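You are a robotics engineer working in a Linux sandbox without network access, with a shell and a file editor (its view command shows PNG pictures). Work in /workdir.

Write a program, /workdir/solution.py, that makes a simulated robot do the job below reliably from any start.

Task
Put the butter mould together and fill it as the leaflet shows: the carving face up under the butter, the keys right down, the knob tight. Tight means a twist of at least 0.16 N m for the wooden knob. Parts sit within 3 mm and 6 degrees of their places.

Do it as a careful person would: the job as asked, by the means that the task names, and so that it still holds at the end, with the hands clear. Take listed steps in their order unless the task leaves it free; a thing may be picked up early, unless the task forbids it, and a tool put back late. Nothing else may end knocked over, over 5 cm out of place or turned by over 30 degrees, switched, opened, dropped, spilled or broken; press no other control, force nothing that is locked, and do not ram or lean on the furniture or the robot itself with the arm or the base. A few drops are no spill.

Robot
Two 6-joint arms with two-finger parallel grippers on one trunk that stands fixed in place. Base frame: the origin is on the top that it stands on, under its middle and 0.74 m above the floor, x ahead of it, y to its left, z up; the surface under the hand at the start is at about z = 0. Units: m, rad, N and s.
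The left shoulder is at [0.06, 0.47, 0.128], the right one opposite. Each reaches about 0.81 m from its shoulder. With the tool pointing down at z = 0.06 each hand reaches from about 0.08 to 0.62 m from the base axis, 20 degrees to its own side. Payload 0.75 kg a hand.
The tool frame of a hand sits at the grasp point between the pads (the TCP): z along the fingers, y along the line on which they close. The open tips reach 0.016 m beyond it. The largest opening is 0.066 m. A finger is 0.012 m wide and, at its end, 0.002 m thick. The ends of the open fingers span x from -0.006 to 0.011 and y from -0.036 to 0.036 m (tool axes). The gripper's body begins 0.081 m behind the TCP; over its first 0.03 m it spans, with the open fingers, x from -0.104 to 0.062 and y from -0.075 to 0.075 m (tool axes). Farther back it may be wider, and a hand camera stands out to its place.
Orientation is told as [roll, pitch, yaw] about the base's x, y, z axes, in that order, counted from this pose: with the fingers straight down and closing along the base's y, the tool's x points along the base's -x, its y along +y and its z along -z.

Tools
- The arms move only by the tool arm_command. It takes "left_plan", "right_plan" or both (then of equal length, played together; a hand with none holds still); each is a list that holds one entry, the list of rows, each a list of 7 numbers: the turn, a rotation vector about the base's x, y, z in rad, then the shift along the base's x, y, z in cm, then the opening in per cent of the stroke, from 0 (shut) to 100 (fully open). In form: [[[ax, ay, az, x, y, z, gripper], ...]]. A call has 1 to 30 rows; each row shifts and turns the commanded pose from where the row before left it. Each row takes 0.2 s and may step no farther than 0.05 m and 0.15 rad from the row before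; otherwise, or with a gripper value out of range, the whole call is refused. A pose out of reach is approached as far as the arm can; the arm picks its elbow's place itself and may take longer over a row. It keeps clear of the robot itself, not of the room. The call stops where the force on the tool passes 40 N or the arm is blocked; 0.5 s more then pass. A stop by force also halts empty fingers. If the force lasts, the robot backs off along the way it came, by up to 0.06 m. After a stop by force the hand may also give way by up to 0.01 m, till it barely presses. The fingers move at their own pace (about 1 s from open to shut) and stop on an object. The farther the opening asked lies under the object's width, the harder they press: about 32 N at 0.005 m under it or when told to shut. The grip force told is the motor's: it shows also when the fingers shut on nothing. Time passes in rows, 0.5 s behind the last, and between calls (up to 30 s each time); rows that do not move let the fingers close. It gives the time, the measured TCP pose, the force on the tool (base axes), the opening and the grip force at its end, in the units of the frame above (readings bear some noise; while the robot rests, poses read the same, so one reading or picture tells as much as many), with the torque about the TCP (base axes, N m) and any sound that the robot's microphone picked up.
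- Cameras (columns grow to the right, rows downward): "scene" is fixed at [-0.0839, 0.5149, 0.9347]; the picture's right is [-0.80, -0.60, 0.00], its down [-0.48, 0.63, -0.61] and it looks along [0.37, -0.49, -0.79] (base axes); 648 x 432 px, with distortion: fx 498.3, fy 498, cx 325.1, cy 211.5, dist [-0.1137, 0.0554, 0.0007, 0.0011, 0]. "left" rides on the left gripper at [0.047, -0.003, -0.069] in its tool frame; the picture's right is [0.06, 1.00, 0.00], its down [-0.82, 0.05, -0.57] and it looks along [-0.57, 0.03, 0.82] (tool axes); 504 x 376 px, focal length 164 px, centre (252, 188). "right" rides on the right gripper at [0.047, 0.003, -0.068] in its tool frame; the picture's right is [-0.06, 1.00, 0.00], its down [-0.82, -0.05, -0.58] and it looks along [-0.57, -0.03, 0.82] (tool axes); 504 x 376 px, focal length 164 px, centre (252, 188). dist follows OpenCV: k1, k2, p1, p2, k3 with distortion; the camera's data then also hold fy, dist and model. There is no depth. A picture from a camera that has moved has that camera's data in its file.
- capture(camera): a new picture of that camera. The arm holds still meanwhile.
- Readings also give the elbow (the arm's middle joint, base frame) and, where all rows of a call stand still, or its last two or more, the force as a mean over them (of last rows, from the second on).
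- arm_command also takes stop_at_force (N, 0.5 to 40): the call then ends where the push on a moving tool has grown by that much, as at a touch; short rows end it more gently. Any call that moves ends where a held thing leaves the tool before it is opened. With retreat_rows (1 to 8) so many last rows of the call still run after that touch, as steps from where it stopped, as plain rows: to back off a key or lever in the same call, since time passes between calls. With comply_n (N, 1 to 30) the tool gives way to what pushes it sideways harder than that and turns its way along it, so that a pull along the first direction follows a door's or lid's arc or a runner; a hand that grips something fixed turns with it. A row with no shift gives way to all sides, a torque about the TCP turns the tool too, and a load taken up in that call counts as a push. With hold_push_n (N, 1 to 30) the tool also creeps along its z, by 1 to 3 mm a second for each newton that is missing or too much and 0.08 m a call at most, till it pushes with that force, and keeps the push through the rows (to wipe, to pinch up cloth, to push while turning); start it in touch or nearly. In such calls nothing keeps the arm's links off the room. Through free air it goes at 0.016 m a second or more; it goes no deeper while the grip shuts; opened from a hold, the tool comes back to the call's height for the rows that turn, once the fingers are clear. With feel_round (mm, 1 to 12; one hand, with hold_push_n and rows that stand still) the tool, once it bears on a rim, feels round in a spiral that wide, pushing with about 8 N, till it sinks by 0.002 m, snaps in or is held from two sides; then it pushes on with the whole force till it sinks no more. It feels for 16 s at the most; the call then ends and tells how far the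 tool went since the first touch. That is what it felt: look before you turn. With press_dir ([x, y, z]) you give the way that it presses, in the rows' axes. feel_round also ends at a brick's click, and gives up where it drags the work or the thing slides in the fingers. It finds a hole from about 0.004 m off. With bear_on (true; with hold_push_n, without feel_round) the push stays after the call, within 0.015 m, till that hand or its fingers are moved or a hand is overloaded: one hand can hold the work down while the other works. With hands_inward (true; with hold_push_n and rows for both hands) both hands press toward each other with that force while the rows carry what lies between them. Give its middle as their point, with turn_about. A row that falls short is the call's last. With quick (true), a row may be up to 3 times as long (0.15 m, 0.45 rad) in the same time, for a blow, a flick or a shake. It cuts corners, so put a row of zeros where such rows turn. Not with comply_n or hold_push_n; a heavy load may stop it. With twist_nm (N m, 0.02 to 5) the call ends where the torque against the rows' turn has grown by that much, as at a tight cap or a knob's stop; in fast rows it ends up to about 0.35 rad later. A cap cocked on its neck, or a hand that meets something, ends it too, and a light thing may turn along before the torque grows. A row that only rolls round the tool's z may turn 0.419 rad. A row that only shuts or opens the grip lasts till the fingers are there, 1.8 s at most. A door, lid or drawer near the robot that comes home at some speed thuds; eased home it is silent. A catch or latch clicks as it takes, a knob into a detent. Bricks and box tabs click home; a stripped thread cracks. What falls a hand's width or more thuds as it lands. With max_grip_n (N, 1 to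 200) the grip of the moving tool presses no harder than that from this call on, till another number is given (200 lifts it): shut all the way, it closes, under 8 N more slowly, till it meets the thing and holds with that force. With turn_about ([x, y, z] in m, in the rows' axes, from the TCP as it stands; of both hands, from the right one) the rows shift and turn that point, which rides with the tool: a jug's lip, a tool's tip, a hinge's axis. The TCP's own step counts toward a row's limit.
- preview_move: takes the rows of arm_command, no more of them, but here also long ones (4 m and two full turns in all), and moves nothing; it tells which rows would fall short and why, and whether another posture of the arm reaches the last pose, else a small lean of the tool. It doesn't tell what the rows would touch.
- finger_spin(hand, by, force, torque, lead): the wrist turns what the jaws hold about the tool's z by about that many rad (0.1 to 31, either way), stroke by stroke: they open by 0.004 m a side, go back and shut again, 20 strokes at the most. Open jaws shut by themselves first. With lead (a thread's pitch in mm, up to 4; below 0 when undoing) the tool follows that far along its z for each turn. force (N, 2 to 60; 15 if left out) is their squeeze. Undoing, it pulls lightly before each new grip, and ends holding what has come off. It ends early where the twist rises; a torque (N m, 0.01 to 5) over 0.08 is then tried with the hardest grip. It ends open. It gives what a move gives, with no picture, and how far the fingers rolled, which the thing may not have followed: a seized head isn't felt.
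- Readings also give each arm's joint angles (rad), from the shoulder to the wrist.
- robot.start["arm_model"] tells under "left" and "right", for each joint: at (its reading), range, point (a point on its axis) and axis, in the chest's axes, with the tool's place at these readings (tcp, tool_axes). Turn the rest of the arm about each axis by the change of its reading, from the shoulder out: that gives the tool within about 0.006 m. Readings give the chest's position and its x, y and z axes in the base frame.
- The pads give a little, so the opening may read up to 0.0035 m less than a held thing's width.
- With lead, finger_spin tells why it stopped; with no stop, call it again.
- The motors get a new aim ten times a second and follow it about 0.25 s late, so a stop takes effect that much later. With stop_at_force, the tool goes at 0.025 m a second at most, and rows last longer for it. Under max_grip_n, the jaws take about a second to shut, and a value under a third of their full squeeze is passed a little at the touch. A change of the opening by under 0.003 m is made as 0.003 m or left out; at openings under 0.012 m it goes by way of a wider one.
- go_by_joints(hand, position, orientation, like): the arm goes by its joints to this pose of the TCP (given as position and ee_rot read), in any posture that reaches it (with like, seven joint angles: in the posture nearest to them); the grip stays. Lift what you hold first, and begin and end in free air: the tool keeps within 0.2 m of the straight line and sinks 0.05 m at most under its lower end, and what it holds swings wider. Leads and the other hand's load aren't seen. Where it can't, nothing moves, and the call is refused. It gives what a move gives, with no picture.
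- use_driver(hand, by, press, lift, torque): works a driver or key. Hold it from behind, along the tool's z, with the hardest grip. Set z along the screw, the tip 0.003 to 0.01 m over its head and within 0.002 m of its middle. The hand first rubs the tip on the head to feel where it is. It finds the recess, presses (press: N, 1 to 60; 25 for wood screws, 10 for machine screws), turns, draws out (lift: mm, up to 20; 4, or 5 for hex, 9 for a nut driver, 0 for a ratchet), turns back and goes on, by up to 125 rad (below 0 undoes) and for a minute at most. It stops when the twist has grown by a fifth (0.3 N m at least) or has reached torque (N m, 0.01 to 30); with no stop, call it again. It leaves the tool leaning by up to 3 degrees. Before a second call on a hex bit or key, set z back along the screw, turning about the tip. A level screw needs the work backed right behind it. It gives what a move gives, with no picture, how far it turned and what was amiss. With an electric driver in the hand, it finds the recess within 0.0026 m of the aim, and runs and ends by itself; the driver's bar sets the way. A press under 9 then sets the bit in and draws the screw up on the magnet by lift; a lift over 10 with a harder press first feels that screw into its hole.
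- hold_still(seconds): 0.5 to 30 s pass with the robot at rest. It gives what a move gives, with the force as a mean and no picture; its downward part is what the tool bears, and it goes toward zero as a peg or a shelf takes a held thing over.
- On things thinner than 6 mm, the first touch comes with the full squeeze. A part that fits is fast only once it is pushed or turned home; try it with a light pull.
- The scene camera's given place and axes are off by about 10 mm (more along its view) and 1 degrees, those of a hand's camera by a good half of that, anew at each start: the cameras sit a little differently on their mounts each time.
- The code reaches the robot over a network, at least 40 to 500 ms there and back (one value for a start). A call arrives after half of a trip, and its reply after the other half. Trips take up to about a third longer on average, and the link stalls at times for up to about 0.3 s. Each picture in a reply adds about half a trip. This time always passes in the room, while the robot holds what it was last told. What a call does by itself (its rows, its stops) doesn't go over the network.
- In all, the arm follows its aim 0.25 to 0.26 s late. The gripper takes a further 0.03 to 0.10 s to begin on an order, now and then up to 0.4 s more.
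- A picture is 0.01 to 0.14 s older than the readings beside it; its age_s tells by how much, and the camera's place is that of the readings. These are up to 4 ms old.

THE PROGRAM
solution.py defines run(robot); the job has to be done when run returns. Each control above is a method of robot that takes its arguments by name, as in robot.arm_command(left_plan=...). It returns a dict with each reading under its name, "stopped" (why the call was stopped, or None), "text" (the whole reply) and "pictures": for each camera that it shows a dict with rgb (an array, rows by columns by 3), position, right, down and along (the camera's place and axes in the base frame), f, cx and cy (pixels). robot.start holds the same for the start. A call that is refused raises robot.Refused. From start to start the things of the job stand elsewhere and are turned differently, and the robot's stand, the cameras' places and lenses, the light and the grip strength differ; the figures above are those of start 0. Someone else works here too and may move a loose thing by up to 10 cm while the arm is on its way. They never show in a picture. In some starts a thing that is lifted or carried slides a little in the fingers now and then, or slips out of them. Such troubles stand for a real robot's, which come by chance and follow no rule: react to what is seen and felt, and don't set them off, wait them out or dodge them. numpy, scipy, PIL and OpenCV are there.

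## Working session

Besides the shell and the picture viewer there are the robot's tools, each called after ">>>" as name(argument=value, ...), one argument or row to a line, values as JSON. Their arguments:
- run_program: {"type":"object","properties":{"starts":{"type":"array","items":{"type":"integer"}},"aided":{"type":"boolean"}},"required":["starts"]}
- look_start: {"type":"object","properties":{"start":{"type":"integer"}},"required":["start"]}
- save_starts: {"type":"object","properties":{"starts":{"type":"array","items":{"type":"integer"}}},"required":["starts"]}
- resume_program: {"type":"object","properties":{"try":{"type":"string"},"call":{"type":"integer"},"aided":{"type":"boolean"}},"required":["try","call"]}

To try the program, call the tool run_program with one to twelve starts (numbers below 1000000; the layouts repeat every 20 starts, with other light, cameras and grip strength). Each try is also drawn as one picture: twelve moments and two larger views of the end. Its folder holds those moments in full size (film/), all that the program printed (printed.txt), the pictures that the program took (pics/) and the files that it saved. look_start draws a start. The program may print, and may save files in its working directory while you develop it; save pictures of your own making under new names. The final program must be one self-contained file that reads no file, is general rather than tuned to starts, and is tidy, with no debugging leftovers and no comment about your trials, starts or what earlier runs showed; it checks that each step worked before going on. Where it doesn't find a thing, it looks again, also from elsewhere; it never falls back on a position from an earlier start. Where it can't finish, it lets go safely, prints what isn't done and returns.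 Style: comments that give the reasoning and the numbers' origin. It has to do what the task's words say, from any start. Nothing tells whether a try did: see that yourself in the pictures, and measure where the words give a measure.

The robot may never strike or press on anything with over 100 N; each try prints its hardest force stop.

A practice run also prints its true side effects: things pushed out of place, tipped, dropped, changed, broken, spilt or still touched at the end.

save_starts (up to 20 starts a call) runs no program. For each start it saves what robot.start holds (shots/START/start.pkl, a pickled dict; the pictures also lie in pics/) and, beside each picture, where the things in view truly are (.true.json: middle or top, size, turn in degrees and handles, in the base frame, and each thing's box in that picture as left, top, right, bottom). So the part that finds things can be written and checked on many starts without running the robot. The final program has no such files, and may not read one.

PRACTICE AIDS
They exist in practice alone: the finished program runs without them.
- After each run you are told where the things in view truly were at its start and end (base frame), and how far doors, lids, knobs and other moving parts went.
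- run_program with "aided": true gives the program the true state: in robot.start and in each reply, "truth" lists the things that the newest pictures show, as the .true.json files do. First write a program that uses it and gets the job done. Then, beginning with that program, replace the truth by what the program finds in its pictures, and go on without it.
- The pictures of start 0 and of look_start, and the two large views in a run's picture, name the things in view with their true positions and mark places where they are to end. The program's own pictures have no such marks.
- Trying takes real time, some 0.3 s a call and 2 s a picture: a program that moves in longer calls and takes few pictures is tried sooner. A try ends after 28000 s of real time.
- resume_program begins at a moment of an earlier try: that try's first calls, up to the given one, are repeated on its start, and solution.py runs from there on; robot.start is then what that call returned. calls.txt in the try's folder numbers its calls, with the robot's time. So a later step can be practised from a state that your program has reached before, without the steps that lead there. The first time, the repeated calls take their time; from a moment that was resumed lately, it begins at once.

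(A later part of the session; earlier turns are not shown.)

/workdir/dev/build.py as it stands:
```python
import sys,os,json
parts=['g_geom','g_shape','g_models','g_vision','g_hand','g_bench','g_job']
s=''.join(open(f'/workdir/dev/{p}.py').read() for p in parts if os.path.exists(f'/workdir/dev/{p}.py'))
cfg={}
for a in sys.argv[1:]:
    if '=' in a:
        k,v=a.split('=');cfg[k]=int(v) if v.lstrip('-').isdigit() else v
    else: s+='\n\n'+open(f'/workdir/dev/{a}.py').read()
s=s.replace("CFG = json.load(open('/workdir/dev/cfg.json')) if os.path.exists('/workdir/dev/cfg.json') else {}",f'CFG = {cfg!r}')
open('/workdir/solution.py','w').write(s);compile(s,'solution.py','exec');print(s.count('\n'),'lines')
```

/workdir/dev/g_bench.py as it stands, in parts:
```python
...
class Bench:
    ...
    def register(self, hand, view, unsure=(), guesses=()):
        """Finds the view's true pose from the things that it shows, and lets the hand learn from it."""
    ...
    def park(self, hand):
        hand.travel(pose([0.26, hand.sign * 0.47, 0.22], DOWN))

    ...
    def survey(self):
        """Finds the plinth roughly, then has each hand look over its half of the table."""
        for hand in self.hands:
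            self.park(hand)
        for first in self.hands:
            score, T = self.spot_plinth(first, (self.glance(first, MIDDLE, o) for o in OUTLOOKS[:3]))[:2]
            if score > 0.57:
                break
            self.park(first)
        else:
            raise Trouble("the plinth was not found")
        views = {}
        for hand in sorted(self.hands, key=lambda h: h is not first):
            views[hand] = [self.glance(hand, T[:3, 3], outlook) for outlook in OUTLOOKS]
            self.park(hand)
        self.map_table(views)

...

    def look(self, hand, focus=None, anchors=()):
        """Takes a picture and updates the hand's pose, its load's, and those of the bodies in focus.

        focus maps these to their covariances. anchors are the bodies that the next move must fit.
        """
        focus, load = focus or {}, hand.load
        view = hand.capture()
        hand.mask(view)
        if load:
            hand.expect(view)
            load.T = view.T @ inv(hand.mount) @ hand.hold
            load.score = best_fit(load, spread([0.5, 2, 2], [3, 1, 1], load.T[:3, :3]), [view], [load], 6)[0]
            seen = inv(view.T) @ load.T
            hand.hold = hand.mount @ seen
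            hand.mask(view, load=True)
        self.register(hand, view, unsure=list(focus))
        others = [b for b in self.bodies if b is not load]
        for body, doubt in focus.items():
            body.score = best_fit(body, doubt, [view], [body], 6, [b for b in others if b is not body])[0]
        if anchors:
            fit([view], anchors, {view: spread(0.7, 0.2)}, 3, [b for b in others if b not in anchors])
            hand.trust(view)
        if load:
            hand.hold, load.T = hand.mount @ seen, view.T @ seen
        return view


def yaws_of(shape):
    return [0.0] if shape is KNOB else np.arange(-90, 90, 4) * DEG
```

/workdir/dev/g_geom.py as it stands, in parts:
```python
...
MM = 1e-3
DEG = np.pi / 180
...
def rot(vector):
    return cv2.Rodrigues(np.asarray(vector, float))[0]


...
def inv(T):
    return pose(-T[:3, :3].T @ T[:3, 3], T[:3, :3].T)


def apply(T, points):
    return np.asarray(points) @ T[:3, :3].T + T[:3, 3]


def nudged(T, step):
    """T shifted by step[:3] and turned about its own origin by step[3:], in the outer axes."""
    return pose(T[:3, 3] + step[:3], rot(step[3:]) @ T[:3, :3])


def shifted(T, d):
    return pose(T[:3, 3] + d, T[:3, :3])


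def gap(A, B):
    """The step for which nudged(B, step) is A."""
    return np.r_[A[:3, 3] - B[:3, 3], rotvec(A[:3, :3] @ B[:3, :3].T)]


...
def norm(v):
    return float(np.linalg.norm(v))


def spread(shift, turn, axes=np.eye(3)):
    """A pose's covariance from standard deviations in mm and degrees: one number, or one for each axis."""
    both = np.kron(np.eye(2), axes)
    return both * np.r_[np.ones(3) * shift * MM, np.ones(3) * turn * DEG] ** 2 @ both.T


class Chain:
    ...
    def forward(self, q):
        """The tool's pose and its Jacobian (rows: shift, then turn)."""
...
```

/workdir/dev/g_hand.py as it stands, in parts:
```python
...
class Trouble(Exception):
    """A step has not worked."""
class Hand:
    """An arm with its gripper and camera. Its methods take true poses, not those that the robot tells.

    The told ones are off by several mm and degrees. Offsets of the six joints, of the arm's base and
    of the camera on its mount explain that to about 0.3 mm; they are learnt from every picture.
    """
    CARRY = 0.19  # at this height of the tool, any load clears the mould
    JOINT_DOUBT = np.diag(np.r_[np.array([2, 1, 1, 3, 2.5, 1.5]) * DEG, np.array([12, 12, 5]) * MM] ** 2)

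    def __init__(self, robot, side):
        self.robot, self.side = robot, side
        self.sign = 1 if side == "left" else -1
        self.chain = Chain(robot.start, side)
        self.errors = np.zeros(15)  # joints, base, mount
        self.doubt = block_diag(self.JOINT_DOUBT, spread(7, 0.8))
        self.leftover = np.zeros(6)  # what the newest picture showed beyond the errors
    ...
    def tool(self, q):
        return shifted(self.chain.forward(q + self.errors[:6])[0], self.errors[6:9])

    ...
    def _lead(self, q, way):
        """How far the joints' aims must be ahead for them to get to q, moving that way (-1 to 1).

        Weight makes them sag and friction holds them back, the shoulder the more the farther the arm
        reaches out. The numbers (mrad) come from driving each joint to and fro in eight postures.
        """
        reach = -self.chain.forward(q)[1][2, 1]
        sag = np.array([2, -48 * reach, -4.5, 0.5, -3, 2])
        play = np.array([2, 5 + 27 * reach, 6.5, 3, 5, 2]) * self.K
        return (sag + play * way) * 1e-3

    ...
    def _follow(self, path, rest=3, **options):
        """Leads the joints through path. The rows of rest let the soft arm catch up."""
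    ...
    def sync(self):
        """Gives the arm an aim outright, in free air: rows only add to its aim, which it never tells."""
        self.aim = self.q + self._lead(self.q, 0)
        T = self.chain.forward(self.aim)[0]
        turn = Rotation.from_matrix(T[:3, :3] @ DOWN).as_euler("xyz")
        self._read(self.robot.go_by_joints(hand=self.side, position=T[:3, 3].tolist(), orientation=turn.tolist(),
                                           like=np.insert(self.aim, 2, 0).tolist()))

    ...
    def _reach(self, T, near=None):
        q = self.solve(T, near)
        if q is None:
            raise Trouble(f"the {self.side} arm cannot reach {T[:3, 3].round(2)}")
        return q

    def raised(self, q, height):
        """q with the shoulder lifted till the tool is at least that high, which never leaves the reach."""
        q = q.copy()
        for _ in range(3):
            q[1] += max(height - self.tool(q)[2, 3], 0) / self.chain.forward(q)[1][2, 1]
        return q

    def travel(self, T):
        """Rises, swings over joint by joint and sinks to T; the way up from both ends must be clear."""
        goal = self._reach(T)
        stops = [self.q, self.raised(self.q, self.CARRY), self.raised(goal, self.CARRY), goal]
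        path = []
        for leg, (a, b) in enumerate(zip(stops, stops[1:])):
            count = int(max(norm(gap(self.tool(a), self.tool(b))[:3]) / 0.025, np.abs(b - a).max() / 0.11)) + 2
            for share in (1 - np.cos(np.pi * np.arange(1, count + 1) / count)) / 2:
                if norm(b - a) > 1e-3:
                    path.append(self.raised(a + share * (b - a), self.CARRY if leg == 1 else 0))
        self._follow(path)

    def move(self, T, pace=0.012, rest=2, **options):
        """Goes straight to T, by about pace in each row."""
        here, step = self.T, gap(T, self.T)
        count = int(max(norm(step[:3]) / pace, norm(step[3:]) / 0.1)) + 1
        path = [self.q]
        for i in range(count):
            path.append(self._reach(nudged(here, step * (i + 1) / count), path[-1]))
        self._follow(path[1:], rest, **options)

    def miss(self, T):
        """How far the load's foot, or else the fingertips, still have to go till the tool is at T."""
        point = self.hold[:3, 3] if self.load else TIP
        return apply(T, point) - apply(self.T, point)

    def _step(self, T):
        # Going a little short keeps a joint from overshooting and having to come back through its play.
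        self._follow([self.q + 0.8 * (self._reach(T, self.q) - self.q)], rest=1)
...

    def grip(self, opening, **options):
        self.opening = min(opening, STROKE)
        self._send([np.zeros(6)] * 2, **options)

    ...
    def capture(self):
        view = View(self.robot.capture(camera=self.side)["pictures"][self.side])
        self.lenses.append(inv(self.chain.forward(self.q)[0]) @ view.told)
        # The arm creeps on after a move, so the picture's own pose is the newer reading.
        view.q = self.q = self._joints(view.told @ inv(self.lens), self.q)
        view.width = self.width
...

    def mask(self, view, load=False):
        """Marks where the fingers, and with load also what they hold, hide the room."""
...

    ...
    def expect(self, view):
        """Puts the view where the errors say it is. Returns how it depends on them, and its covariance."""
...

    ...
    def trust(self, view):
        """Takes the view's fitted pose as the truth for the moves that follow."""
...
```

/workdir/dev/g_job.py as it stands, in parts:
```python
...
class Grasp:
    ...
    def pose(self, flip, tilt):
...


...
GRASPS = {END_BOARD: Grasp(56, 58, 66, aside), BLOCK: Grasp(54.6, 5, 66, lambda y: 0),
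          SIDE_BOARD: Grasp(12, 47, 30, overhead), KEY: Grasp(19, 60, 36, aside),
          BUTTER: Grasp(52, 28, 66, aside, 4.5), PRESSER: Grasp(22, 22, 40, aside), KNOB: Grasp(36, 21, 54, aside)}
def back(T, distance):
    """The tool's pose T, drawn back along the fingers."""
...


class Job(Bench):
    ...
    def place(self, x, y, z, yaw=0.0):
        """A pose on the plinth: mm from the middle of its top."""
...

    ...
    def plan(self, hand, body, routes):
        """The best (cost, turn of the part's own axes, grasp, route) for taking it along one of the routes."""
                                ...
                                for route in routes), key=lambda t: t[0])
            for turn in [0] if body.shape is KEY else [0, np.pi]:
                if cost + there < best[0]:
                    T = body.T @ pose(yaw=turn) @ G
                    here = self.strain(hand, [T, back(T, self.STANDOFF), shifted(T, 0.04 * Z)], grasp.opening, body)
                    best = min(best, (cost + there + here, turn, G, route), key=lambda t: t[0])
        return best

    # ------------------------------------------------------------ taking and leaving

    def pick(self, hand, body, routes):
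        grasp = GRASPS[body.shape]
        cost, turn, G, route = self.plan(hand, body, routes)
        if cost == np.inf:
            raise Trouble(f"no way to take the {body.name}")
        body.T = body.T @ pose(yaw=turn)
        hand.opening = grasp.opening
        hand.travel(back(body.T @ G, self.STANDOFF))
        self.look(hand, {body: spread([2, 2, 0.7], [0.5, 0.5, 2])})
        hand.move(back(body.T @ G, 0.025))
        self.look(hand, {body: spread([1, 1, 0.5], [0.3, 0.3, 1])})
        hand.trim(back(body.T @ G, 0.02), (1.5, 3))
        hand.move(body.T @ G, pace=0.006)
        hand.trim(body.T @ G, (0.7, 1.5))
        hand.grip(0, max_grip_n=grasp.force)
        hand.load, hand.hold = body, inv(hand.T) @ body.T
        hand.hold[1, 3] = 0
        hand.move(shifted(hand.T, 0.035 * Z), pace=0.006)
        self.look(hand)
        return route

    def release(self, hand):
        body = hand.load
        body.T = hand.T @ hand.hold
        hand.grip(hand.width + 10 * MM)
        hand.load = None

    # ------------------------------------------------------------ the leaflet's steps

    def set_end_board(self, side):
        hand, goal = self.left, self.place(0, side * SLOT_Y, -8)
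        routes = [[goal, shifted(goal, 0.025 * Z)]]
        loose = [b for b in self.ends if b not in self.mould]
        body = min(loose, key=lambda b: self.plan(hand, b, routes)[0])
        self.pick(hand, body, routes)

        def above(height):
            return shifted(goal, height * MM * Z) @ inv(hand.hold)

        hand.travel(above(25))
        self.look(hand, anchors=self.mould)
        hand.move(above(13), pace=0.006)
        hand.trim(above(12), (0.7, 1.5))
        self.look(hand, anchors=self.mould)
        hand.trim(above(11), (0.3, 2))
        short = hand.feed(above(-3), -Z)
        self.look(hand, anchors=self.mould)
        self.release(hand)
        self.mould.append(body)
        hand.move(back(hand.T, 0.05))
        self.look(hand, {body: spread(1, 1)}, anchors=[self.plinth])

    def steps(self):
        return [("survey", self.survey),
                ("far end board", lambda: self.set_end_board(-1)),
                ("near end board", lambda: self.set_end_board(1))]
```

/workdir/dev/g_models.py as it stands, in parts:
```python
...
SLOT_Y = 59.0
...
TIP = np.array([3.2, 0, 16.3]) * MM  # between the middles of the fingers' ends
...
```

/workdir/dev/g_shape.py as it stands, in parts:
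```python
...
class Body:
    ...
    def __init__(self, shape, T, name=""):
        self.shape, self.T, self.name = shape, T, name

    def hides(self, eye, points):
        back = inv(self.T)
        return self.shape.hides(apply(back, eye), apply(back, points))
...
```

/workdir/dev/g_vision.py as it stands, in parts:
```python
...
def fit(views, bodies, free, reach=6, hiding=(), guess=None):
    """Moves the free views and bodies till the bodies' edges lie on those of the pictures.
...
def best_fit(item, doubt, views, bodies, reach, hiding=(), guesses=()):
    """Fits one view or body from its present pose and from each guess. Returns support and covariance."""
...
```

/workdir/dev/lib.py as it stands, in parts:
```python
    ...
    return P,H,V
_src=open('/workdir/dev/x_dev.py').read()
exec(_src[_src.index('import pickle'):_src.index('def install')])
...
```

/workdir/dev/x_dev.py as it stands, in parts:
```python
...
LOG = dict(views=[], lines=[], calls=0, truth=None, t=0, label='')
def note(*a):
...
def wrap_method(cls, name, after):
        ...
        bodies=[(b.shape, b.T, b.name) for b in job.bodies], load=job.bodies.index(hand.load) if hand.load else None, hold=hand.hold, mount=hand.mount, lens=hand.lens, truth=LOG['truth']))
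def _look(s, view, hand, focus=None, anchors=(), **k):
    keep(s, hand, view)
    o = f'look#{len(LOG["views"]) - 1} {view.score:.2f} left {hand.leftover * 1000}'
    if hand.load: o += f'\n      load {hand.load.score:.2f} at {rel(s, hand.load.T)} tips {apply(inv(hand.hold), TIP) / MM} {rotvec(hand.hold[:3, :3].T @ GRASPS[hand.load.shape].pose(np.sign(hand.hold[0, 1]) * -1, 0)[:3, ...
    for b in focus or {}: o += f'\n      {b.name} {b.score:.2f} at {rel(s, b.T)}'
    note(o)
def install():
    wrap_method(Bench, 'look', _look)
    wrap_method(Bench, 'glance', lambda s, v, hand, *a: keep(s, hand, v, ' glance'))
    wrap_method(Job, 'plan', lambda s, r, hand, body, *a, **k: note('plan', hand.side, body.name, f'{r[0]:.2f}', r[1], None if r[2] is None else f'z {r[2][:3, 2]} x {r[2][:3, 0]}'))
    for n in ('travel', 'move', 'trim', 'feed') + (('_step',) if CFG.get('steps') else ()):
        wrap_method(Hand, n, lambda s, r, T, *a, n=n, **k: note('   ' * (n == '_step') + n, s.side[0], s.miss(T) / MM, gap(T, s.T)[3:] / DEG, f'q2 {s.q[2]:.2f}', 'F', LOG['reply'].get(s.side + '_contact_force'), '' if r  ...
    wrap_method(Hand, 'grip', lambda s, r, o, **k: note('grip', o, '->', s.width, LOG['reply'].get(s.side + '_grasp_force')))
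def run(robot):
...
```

>>> run_program(
  starts=[1,2],
  aided=true,
)

```text
start 1: the program ran to its end; ended at 384 s after 195 calls; force stops 0; side effects: none; picture: runs/020_start1/film.png
truly, at the start (base frame, m): mould plinth middle [0.335, 0.015, 0.011], turned -90.0 degrees; end board middle [0.302, 0.25, 0.045], turned -90.0 degrees; side board middle [0.262, 0.38, 0.041], turned -90.0 degrees; end board middle [0.302, 0.18, 0.045], turned -90.0 degrees; side board middle [0.347, 0.38, 0.041], turned -90.0 degrees; walnut key middle [0.25, -0.155, 0.046], turned -90.0 degrees; walnut key middle [0.25, -0.215, 0.046], turned -90.0 degrees; walnut key middle [0.25, -0.275, 0.046], turned -90.0 degrees; walnut key middle [0.25, -0.335, 0.046], turned -90.0 degrees; carved block middle [0.453, 0.277, 0.016], turned 24.0 degrees; butter block middle [0.365, -0.195, 0.029], turned -90.0 degrees; presser plate middle [0.334, -0.331, 0.032], turned -70.0 degrees; wooden knob middle [0.472, -0.26, 0.027], turned -90.0 degrees; butter board middle [0.362, -0.28, 0.016], turned -90.0 degrees; mould board middle [0.362, 0.31, 0.011], turned -90.0 degrees; butter mould leaflet middle [0.636, 0.022, 0.133], turned -90.0 degrees
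truly, at the end (base frame, m): mould plinth middle [0.335, 0.015, 0.011], turned -90.0 degrees; end board middle [0.302, 0.25, 0.045], turned -90.0 degrees; side board middle [0.262, 0.38, 0.041], turned -90.0 degrees; end board middle [0.302, 0.18, 0.045], turned -90.0 degrees; side board middle [0.347, 0.38, 0.041], turned -90.0 degrees; walnut key middle [0.25, -0.155, 0.046], turned -90.0 degrees; walnut key middle [0.25, -0.215, 0.046], turned -90.0 degrees; walnut key middle [0.25, -0.275, 0.046], turned -90.0 degrees; walnut key middle [0.25, -0.335, 0.046], turned -90.0 degrees; carved block middle [0.453, 0.277, 0.016], turned 24.0 degrees; butter block middle [0.365, -0.195, 0.029], turned -90.0 degrees; presser plate middle [0.334, -0.331, 0.032], turned -70.0 degrees; wooden knob middle [0.472, -0.26, 0.027], turned -90.0 degrees; mould board middle [0.362, 0.31, 0.011], turned -90.0 degrees; butter board middle [0.362, -0.28, 0.016], turned -90.0 degrees
0.07 full first [-0.09  1.14 -2.03] rms [0.55 0.63 0.93]
0.07 sh+el first [ 1.79 -1.09 -0.8 ] rms [0.52 0.74 0.73]
0.07 sh first [-0.39  0.08 -1.69] rms [0.54 0.7  0.88]
0.07 full slow first [-1.1   1.41  0.41] rms [0.58 0.5  1.49]
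0.07 full 15 first [ 0.25  0.95 -0.25] rms [0.78 0.72 0.85]
-0.1 full first [ 0.01 -0.47  1.48] rms [0.57 0.87 2.41]
-0.1 sh+el first [ 1.4  -1.55  1.72] rms [1.29 1.   1.51]
-0.1 sh first [ 0.05 -0.21 -1.48] rms [1.25 1.12 3.72]
-0.1 full slow first [1.3  0.35 1.09] rms [1.07 0.68 1.84]
-0.1 full 15 first [-0.15  1.29 -1.54] rms [0.49 0.95 1.62]

start 2: the program ran to its end; ended at 317 s after 195 calls; force stops 0; side effects: none; picture: runs/020_start2/film.png
truly, at the start (base frame, m): mould plinth middle [0.335, 0.015, 0.011], turned -90.0 degrees; end board middle [0.305, 0.32, 0.045], turned 179.0 degrees; side board middle [0.262, 0.38, 0.041], turned -90.0 degrees; end board middle [0.302, 0.18, 0.045], turned -90.0 degrees; side board middle [0.347, 0.38, 0.041], turned -90.0 degrees; walnut key middle [0.251, -0.155, 0.046], turned -90.0 degrees; walnut key middle [0.25, -0.215, 0.046], turned -90.0 degrees; walnut key middle [0.25, -0.275, 0.046], turned -90.0 degrees; walnut key middle [0.25, -0.335, 0.046], turned -90.0 degrees; carved block middle [0.481, 0.382, 0.016], turned -49.0 degrees; butter block middle [0.365, -0.195, 0.029], turned -90.0 degrees; presser plate middle [0.459, -0.379, 0.032], turned -164.0 degrees; wooden knob middle [0.44, -0.26, 0.027], turned 25.0 degrees; butter board middle [0.362, -0.28, 0.016], turned -90.0 degrees; mould board middle [0.362, 0.31, 0.011], turned -90.0 degrees; butter mould leaflet middle [0.635, 0.015, 0.133], turned -90.0 degrees
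truly, at the end (base frame, m): mould plinth middle [0.335, 0.015, 0.011], turned -90.0 degrees; end board middle [0.305, 0.32, 0.045], turned 179.0 degrees; side board middle [0.262, 0.38, 0.041], turned -90.0 degrees; end board middle [0.302, 0.18, 0.045], turned -90.0 degrees; side board middle [0.347, 0.38, 0.041], turned -90.0 degrees; walnut key middle [0.251, -0.155, 0.046], turned -90.0 degrees; walnut key middle [0.25, -0.215, 0.046], turned -90.0 degrees; walnut key middle [0.25, -0.275, 0.046], turned -90.0 degrees; walnut key middle [0.25, -0.335, 0.046], turned -90.0 degrees; carved block middle [0.481, 0.382, 0.016], turned -49.0 degrees; butter block middle [0.365, -0.195, 0.029], turned -90.0 degrees; presser plate middle [0.459, -0.379, 0.032], turned -164.0 degrees; wooden knob middle [0.44, -0.26, 0.027], turned 25.0 degrees; mould board middle [0.362, 0.31, 0.011], turned -90.0 degrees; butter board middle [0.362, -0.28, 0.016], turned -90.0 degrees
0.07 full first [0.39 0.29 0.5 ] rms [0.68 0.39 0.72]
0.07 sh+el first [-0.12 -0.29 -0.2 ] rms [0.36 0.42 0.94]
0.07 sh first [ 0.3   1.42 -1.71] rms [0.56 0.67 1.04]
0.07 full slow first [ 0.27  1.11 -0.08] rms [0.4  0.23 0.75]
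0.07 full 15 first [-0.55  0.8  -0.27] rms [0.55 0.48 0.88]
-0.1 full first [-1.38 -0.06 -0.1 ] rms [0.53 0.42 1.07]
-0.1 sh+el first [-1.53 -2.03 -0.66] rms [0.87 0.75 2.33]
-0.1 sh first [ 1.25  1.11 -4.17] rms [0.85 0.79 2.19]
-0.1 full slow first [-0.72 -0.13  0.71] rms [0.72 0.28 1.7 ]
-0.1 full 15 first [-0.47  0.24 -0.16] rms [1.05 0.56 1.8 ]
```

```bash
cd /workdir && python3 - <<'EOF'
s=open('dev/g_hand.py').read()
s=s.replace(" * self.K\n","\n").replace("    K = 1\n","")
s=s.replace("    CARRY = 0.19  # at this height of the tool, any load clears the mould\n","    CARRY = 0.135  # all that swings over the table stays this high: the mould is 0.116 with its presser\n")
a=s.index('    def raised(');b=s.index('    def grip(')
s=s[:a]+'''    def raised(self, q, height):
        """q with the shoulder lifted till fingers and load are at least that high, which never leaves the reach."""
        q, points = q.copy(), apply(self.hold, self.load.shape.probes) if self.load else TIP[None]
        for _ in range(3):
            q[1] += max(height - apply(self.tool(q), points)[:, 2].min(), 0) / self.chain.forward(q)[1][2, 1]
        return q

    def travel(self, T):
        """Rises, swings over joint by joint and sinks to T; the way up from both ends must be clear."""
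        goal = self._reach(T)
        stops = [self.q, self.raised(self.q, self.CARRY), self.raised(goal, self.CARRY), goal]
        path = []
        for leg, (a, b) in enumerate(zip(stops, stops[1:])):
            count = int(max(norm(gap(self.tool(a), self.tool(b))[:3]) / 0.025, np.abs(b - a).max() / 0.11)) + 2
            for share in (1 - np.cos(np.pi * np.arange(1, count + 1) / count)) / 2:
                if norm(b - a) > 1e-3:
                    path.append(self.raised(a + share * (b - a), self.CARRY if leg == 1 else 0))
        self._follow(path)

    def move(self, *poses, pace=0.008, rest=2, **options):
        """Goes straight from pose to pose, by about pace in each row; it ends within about 1 mm."""
        path, here = [self.q], self.T
        for T in poses:
            step = gap(T, here)
            count = int(max(norm(step[:3]) / pace, norm(step[3:]) * 0.1 / pace)) + 1
            for i in range(count):
                path.append(self._reach(nudged(here, step * (i + 1) / count), path[-1]))
            here = T
        self._follow(path[1:], rest, **options)

    def bring(self, *poses, **options):
        """Moves the load through these poses of its own."""
        self.move(*[T @ inv(self.hold) for T in poses], **options)

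'''+s[b:]
open('dev/g_hand.py','w').write(s)

s=open('dev/g_bench.py').read()
s=s.replace('''        for hand in self.hands:
            self.park(hand)
        for first''','''        for hand in self.hands:
            hand.sync()
            self.park(hand)
        for first''')
a=s.index('    def look(');b=s.index('def yaws_of')
s=s[:a]+'''    def look(self, hand, focus=None, anchor=None):
        """Takes a picture and updates the hand's pose, its load's, and those of the bodies in focus.

        focus maps these to their covariances. anchor is the body that the next move must fit.
        """
        focus, load = focus or {}, hand.load
        view = hand.capture()
        hand.mask(view)
        if load:
            hand.expect(view)
            load.T = view.T @ inv(hand.mount) @ hand.hold
            load.score = best_fit(load, spread([0.5, 2, 2], [3, 1, 1], load.T[:3, :3]), [view], [load], 6)[0]
            seen = inv(view.T) @ load.T
            hand.hold = hand.mount @ seen
            hand.mask(view, load=True)
        self.register(hand, view, unsure=list(focus))
        others = [b for b in self.bodies if b is not load]
        if anchor:
            fit([view], [anchor], {view: spread(0.7, 0.2)}, 3, [b for b in others if b is not anchor])
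            hand.trust(view)
        for body, doubt in focus.items():
            last, body.T = body.T, body.T if body.home is None else body.home
            body.score = best_fit(body, doubt, [view], [body], 6, [b for b in others if b is not body], [last])[0]
        if load:
            hand.hold, load.T = hand.mount @ seen, view.T @ seen
        return view


'''+s[b:]
open('dev/g_bench.py','w').write(s)

s=open('dev/g_shape.py').read()
s=s.replace('''        self.shape, self.T, self.name = shape, T, name
''','''        self.shape, self.T, self.name = shape, T, name
        self.home = None  # its place in the mould, once it has been put there
        self.score = 0.0  # its support in the newest picture
''')
open('dev/g_shape.py','w').write(s)

s=open('dev/g_job.py').read()
a=s.index('    # ------------------------------------------------------------ taking and leaving')
s=s[:a]+'''    # ------------------------------------------------------------ taking and leaving

    def pick(self, hand, body, routes):
        grasp = GRASPS[body.shape]
        cost, turn, G, route = self.plan(hand, body, routes)
        if cost == np.inf:
            raise Trouble(f"no way to take the {body.name}")
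        body.T = body.T @ pose(yaw=turn)
        hand.opening = grasp.opening
        hand.travel(back(body.T @ G, self.STANDOFF))
        self.look(hand, {body: spread([2, 2, 0.7], [0.5, 0.5, 2])})
        hand.move(back(body.T @ G, 0.025))
        self.look(hand, {body: spread([1, 1, 0.5], [0.3, 0.3, 1])})
        hand.move(body.T @ G, pace=0.005)
        hand.grip(0, max_grip_n=grasp.force)
        hand.load, hand.hold = body, inv(hand.T) @ body.T
        hand.hold[1, 3] = 0
        hand.move(shifted(hand.T, 0.035 * Z), pace=0.006)
        self.look(hand)
        return route

    def release(self, hand, home, play=10 * MM):
        body = hand.load
        body.T = body.home = home
        hand.grip(hand.width + play)
        hand.load = None
        hand.move(back(hand.T, 0.045))
        self.look(hand, {body: spread(1, 1)}, self.plinth)

    def enter(self, hand, mouth, way, depth, point=np.zeros(3), focus=None):
        """Pecks at an opening till the load's point has gone in, and returns the aim's correction.

        mouth() gives the load's pose at the opening, which it enters along way. The openings leave
        0.5 to 1 mm to each side, and the arm scatters by 0.5 mm, however finely it is told to move.
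        So it tries, and shifts its aim by the miss; being soft, it presses on a rim with 2 N or so.
        """
        shift = np.zeros(3)
        for _ in range(14):
            T = mouth()
            hand.bring(shifted(T, shift - 5 * MM * way), rest=1)
            hand.bring(shifted(T, shift + depth * way), pace=0.0025)
            miss = apply(T, point) - apply(hand.T @ hand.hold, point)
            self.look(hand, focus, self.plinth)
            off = apply(hand.load.T, point) - apply(mouth(), point)
            if off @ way > 0.4 * depth:
                return shift
            shift += 0.6 * (miss - way * (miss @ way)) * [1, 1, 0]
        raise Trouble(f"the {hand.load.name} does not go in")

    # ------------------------------------------------------------ the leaflet's steps

    def set_end_board(self, side):
        hand, goal = self.left, self.place(0, side * SLOT_Y, -8)
        routes = [[goal, shifted(goal, 0.025 * Z)]]
        body = min((b for b in self.ends if b.home is None), key=lambda b: self.plan(hand, b, routes)[0])
        self.pick(hand, body, routes)
        hand.travel(shifted(goal, 0.03 * Z) @ inv(hand.hold))
        self.look(hand, anchor=self.plinth)
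        hand.bring(shifted(goal, 0.015 * Z))
        self.look(hand, anchor=self.plinth)
        shift = self.enter(hand, lambda: shifted(goal, 8 * MM * Z), -Z, 7 * MM)
        hand.bring(shifted(goal, shift - 3 * MM * Z), pace=0.0025)
        self.look(hand, anchor=self.plinth)
        self.release(hand, goal)

    def lay_block(self):
        """Tilted, the block passes between the end boards with 2 mm to spare at each end."""
        hand, goal = self.left, self.place(0, 0, 0)

        def tilted(angle, height):
            low = 49.4 * abs(np.sin(angle * DEG))
            return goal @ pose(Z * (height + low + 6) * MM, rot(X * angle * DEG)) @ pose(-6 * MM * Z)

        routes = [[tilted(a, 72), tilted(a, 30), tilted(a, 4), tilted(a / 2, 3), goal] for a in (-22, 22)]
        route = self.pick(hand, self.block, routes)
        hand.travel(route[0] @ inv(hand.hold))
        for T in (*route[1:4], shifted(goal, -2 * MM * Z)):
            self.look(hand, anchor=self.plinth)
            hand.bring(T, pace=0.005)
        self.look(hand, anchor=self.plinth)
        self.release(hand, goal)

    def slide_side_board(self, side):
        """Led in askew, the board takes one tenon first; that end board then yields as it seeks the other."""
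        hand, goal = self.left, self.place(side * 34, 0, 0)
        way = -side * goal[:3, 0]
        routes = [[goal, self.place(side * 82, 0, 0), self.place(side * 82, 0, 30)]]
        body = min((b for b in self.sides if b.home is None), key=lambda b: self.plan(hand, b, routes)[0])
        self.pick(hand, body, routes)
        focus = {b: spread([0.5, 0.5, 0.3], [1, 1, 1]) for b in self.ends}
        first, second = sorted(self.ends, key=lambda b: b.T[1, 3])

        def tenon(end):
            """Where the tenon ends: x and y on the plinth, in mm."""
            tips = apply(inv(self.plinth.T) @ end.T, np.array([[-64, 0, 40], [64, 0, 40]]) * MM)
            return max(tips, key=lambda p: side * p[0])[:2] / MM

        def facing(end, askew):
            """The board's pose with its mortise at this tenon's end, the other mortise askew mm farther out."""
            x, y = tenon(end)
            mortise = np.sign(y) * SLOT_Y
            yaw = side * askew / (2 * mortise)
            return self.place(x, y, -3, yaw) @ pose(np.array([side * 6, -mortise, 0]) * MM)

        start = shifted(facing(first, 9), -7 * MM * way)
        hand.travel(shifted(start, 0.03 * Z) @ inv(hand.hold))
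        self.look(hand, focus, self.plinth)
        hand.bring(shifted(start, 0.01 * Z))
        self.look(hand, focus, self.plinth)
        hand.bring(shifted(facing(first, 9), -7 * MM * way), pace=0.004)
        self.look(hand, focus, self.plinth)
        for end, askew in ((first, 9), (second, -8)):
            point = np.array([0, np.sign(tenon(end)[1]) * SLOT_Y, 0]) * MM
            shift = self.enter(hand, lambda: facing(end, askew), way, 6 * MM, point, focus)
        for x in (52, 43, 36, 32):
            y = (tenon(first)[1] + tenon(second)[1]) / 4
            hand.bring(self.place(side * x, y, -3), pace=0.003)
            self.look(hand, focus, self.plinth)
        self.release(hand, goal)

    def drive_key(self, side, end):
        hand = self.right
        turn = 0 if side > 0 else np.pi
        goal = self.place(side * 49.5, end * SLOT_Y, 7, turn)
        board = max(self.ends, key=lambda b: end * b.T[1, 3])
        routes = [[goal, goal @ pose([5 * MM, 0, 0.045])]]
        body = min((b for b in self.keys if b.home is None), key=lambda b: self.plan(hand, b, routes)[0])
        self.pick(hand, body, routes)
        focus = {board: spread([0.5, 0.5, 0.3], [1, 1, 1])}

        def mouth():
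            slots = apply(inv(self.plinth.T) @ board.T, np.array([[-50.3, 0, 50], [50.3, 0, 50]]) * MM)
            return self.place(*max(slots, key=lambda p: side * p[0]) / MM - [0, 0, 22], turn)

        hand.travel(mouth() @ pose([6 * MM, 0, 0.03]) @ inv(hand.hold))
        self.look(hand, focus, self.plinth)
        hand.bring(mouth() @ pose([4 * MM, 0, 0.01]))
        self.look(hand, focus, self.plinth)
        shift = self.enter(hand, mouth, -Z, 7 * MM, focus=focus)
        for depth in (20, 32, 42):
            hand.bring(shifted(mouth(), shift - depth * MM * Z), pace=0.004)
            self.look(hand, focus, self.plinth)
        self.release(hand, goal)

    def drop_butter(self):
        hand, goal = self.right, self.place(0, 0, 12)
        low = self.place(0, 0, 39)
        self.pick(hand, self.butter, [[low, self.place(0, 0, 75)]])
        hand.travel(self.place(0, 0, 85) @ inv(hand.hold))
        self.look(hand, anchor=self.plinth)
        hand.bring(self.place(0, 0, 70))
        self.look(hand, anchor=self.plinth)
        shift = self.enter(hand, lambda: self.place(0, 0, 62), -Z, 8 * MM)
        hand.bring(shifted(low, shift), pace=0.004)
        self.look(hand, anchor=self.plinth)
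        self.release(hand, goal, 6 * MM)

    def lay_presser(self):
        hand, goal = self.right, self.place(0, 0, 50)
        self.pick(hand, self.presser, [[goal, self.place(0, 0, 75)]])
        hand.travel(self.place(0, 0, 90) @ inv(hand.hold))
        self.look(hand, anchor=self.plinth)
        hand.bring(self.place(0, 0, 70))
        self.look(hand, anchor=self.plinth)
        shift = self.enter(hand, lambda: self.place(0, 0, 62), -Z, 7 * MM)
        hand.bring(shifted(goal, shift - 3 * MM * Z), pace=0.004)
        self.look(hand, anchor=self.plinth)
        self.release(hand, goal)

    def steps(self):
        return [("survey", self.survey),
                ("far end board", lambda: self.set_end_board(-1)),
                ("near end board", lambda: self.set_end_board(1)),
                ("carved block", self.lay_block),
                ("front side board", lambda: self.slide_side_board(1)),
                ("back side board", lambda: self.slide_side_board(-1)),
                ("park", lambda: self.park(self.left)),
                *[("key", lambda s=s, e=e: self.drive_key(s, e)) for e in (1, -1) for s in (1, -1)],
                ("butter", self.drop_butter),
                ("presser", self.lay_presser)]
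'''
open('dev/g_job.py','w').write(s)

s=open('dev/x_dev.py').read()
a=s.index("    for n in ('travel'");b=s.index("    wrap_method(Hand, 'grip'")
s=s[:a]+'''    def _mv(s, r, *T, n='', **k):
        p = s.hold[:3, 3] if s.load else TIP
        note(n, s.side[0], 'off', (apply(s.T, p) - apply(T[-1], p)) / MM, gap(s.T, T[-1])[3:] / DEG, f'q2 {s.q[2]:.2f}', 'F', LOG['reply'].get(s.side + '_contact_force'))
    for n in ('travel', 'move'): wrap_method(Hand, n, lambda s, r, *T, n=n, **k: _mv(s, r, *T, n=n))
    wrap_method(Job, 'enter', lambda s, r, *a, **k: note('entered', r))
'''+s[b:]
s=s.replace("def _look(s, view, hand, focus=None, anchors=(), **k):","def _look(s, view, hand, focus=None, anchor=None, **k):")
open('dev/x_dev.py','w').write(s)
EOF
python3 dev/build.py x_dev last=6
```

```text
1252 lines
```

>>> run_program(
  starts=[1,15],
  aided=true,
)

```text
start 1: the program ran to its end; ended at 462 s after 205 calls; force stops 0; side effects: bm side2 is still touched; picture: runs/021_start1/film.png
truly, at the start (base frame, m): mould plinth middle [0.335, 0.015, 0.011], turned -90.0 degrees; end board middle [0.302, 0.25, 0.045], turned -90.0 degrees; side board middle [0.262, 0.38, 0.041], turned -90.0 degrees; end board middle [0.302, 0.18, 0.045], turned -90.0 degrees; side board middle [0.347, 0.38, 0.041], turned -90.0 degrees; walnut key middle [0.25, -0.155, 0.046], turned -90.0 degrees; walnut key middle [0.25, -0.215, 0.046], turned -90.0 degrees; walnut key middle [0.25, -0.275, 0.046], turned -90.0 degrees; walnut key middle [0.25, -0.335, 0.046], turned -90.0 degrees; carved block middle [0.453, 0.277, 0.016], turned 24.0 degrees; butter block middle [0.365, -0.195, 0.029], turned -90.0 degrees; presser plate middle [0.334, -0.331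, 0.032], turned -70.0 degrees; wooden knob middle [0.472, -0.26, 0.027], turned -90.0 degrees; butter board middle [0.362, -0.28, 0.016], turned -90.0 degrees; mould board middle [0.362, 0.31, 0.011], turned -90.0 degrees; butter mould leaflet middle [0.636, 0.022, 0.133], turned -90.0 degrees
truly, at the end (base frame, m): mould plinth middle [0.336, 0.014, 0.011], turned -90.0 degrees; end board middle [0.336, -0.045, 0.049], turned -90.0 degrees; side board middle [0.374, 0.014, 0.053], turned -90.0 degrees; end board middle [0.335, 0.074, 0.049], turned -90.0 degrees; side board middle [0.263, 0.009, 0.053], turned -86.0 degrees; walnut key middle [0.25, -0.155, 0.046], turned -90.0 degrees; walnut key middle [0.25, -0.215, 0.046], turned -90.0 degrees; walnut key middle [0.25, -0.275, 0.046], turned -90.0 degrees; walnut key middle [0.25, -0.335, 0.046], turned -90.0 degrees; carved block middle [0.335, 0.014, 0.028], turned -90.0 degrees; butter block middle [0.365, -0.195, 0.029], turned -90.0 degrees; presser plate middle [0.334, -0.331, 0.032], turned -70.0 degrees; wooden knob middle [0.472, -0.26, 0.027], turned -90.0 degrees; butter board middle [0.362, -0.28, 0.016], turned -90.0 degrees; mould board middle [0.362, 0.31, 0.011], turned -90.0 degrees; butter mould leaflet middle [0.636, 0.022, 0.133], turned -90.0 degrees
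0 survey from call 0 to 44 t 124 cpu 62
1 far end board from call 44 to 64 t 194 cpu 2
2 near end board from call 64 to 87 t 237 cpu 2
3 carved block from call 87 to 110 t 289 cpu 3
4 front side board from call 110 to 149 t 363 cpu 3
                                                   ~~~~^^
  File "solution.py", line 1167, in <lambda>
    ("back side board", lambda: self.slide_side_board(-1)),
                                ~~~~~~~~~~~~~~~~~~~~~^^^^
  File "solution.py", line 1105, in slide_side_board
    shift = self.enter(hand, lambda: facing(end, askew), way, 6 * MM, point, focus)
  File "solution.py", line 1211, in g
    r = f(s, *a, **k); after(s, r, *a, **k); return r
  File "solution.py", line 1039, in enter
    raise Trouble(f"the {hand.load.name} does not go in")
<run_path>.Trouble: the side board does not go in

start 15: the program ran to its end; ended at 376 s after 190 calls; force stops 0; side effects: bm side1 is still touched; picture: runs/021_start15/film.png
truly, at the start (base frame, m): mould plinth middle [0.335, 0.065, 0.011], turned -90.0 degrees; end board middle [0.302, 0.3, 0.045], turned -90.0 degrees; side board middle [0.262, 0.43, 0.041], turned -90.0 degrees; end board middle [0.302, 0.23, 0.045], turned -90.0 degrees; side board middle [0.347, 0.43, 0.041], turned -90.0 degrees; walnut key middle [0.251, -0.105, 0.046], turned -90.0 degrees; walnut key middle [0.25, -0.165, 0.046], turned -90.0 degrees; walnut key middle [0.25, -0.225, 0.046], turned -90.0 degrees; walnut key middle [0.25, -0.285, 0.046], turned -90.0 degrees; carved block middle [0.499, 0.428, 0.016], turned -57.0 degrees; butter block middle [0.393, -0.087, 0.029], turned 180.0 degrees; presser plate middle [0.328, -0.394, 0.032], turned -164.0 degrees; wooden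 knob middle [0.442, -0.22, 0.027], turned -108.0 degrees; butter board middle [0.362, -0.23, 0.016], turned -90.0 degrees; mould board middle [0.362, 0.36, 0.011], turned -90.0 degrees; butter mould leaflet middle [0.638, 0.076, 0.133], turned -90.0 degrees
truly, at the end (base frame, m): mould plinth middle [0.334, 0.065, 0.011], turned -90.0 degrees; end board middle [0.333, 0.006, 0.049], turned -90.0 degrees; side board middle [0.406, 0.06, 0.054], turned -93.0 degrees; end board middle [0.336, 0.139, 0.031], turned 35.0 degrees; side board middle [0.347, 0.43, 0.041], turned -90.0 degrees; walnut key middle [0.251, -0.105, 0.046], turned -90.0 degrees; walnut key middle [0.25, -0.165, 0.046], turned -90.0 degrees; walnut key middle [0.25, -0.225, 0.046], turned -90.0 degrees; walnut key middle [0.25, -0.285, 0.046], turned -90.0 degrees; carved block middle [0.335, 0.066, 0.038], turned 90.0 degrees; butter block middle [0.393, -0.087, 0.029], turned 180.0 degrees; presser plate middle [0.328, -0.394, 0.032], turned -164.0 degrees; wooden knob middle [0.442, -0.22, 0.027], turned -108.0 degrees; butter mould leaflet middle [0.638, 0.076, 0.133], turned -90.0 degrees; mould board middle [0.362, 0.36, 0.011], turned -90.0 degrees; butter board middle [0.362, -0.23, 0.016], turned -90.0 degrees
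0 survey from call 0 to 44 t 112 cpu 62
1 far end board from call 44 to 64 t 177 cpu 2
2 near end board from call 64 to 111 t 248 cpu 4
3 carved block from call 111 to 133 t 292 cpu 3
                                                   ~~~~^^
  File "solution.py", line 1166, in <lambda>
    ("front side board", lambda: self.slide_side_board(1)),
                                 ~~~~~~~~~~~~~~~~~~~~~^^^
  File "solution.py", line 1105, in slide_side_board
    shift = self.enter(hand, lambda: facing(end, askew), way, 6 * MM, point, focus)
  File "solution.py", line 1211, in g
    r = f(s, *a, **k); after(s, r, *a, **k); return r
  File "solution.py", line 1039, in enter
    raise Trouble(f"the {hand.load.name} does not go in")
<run_path>.Trouble: the side board does not go in
```

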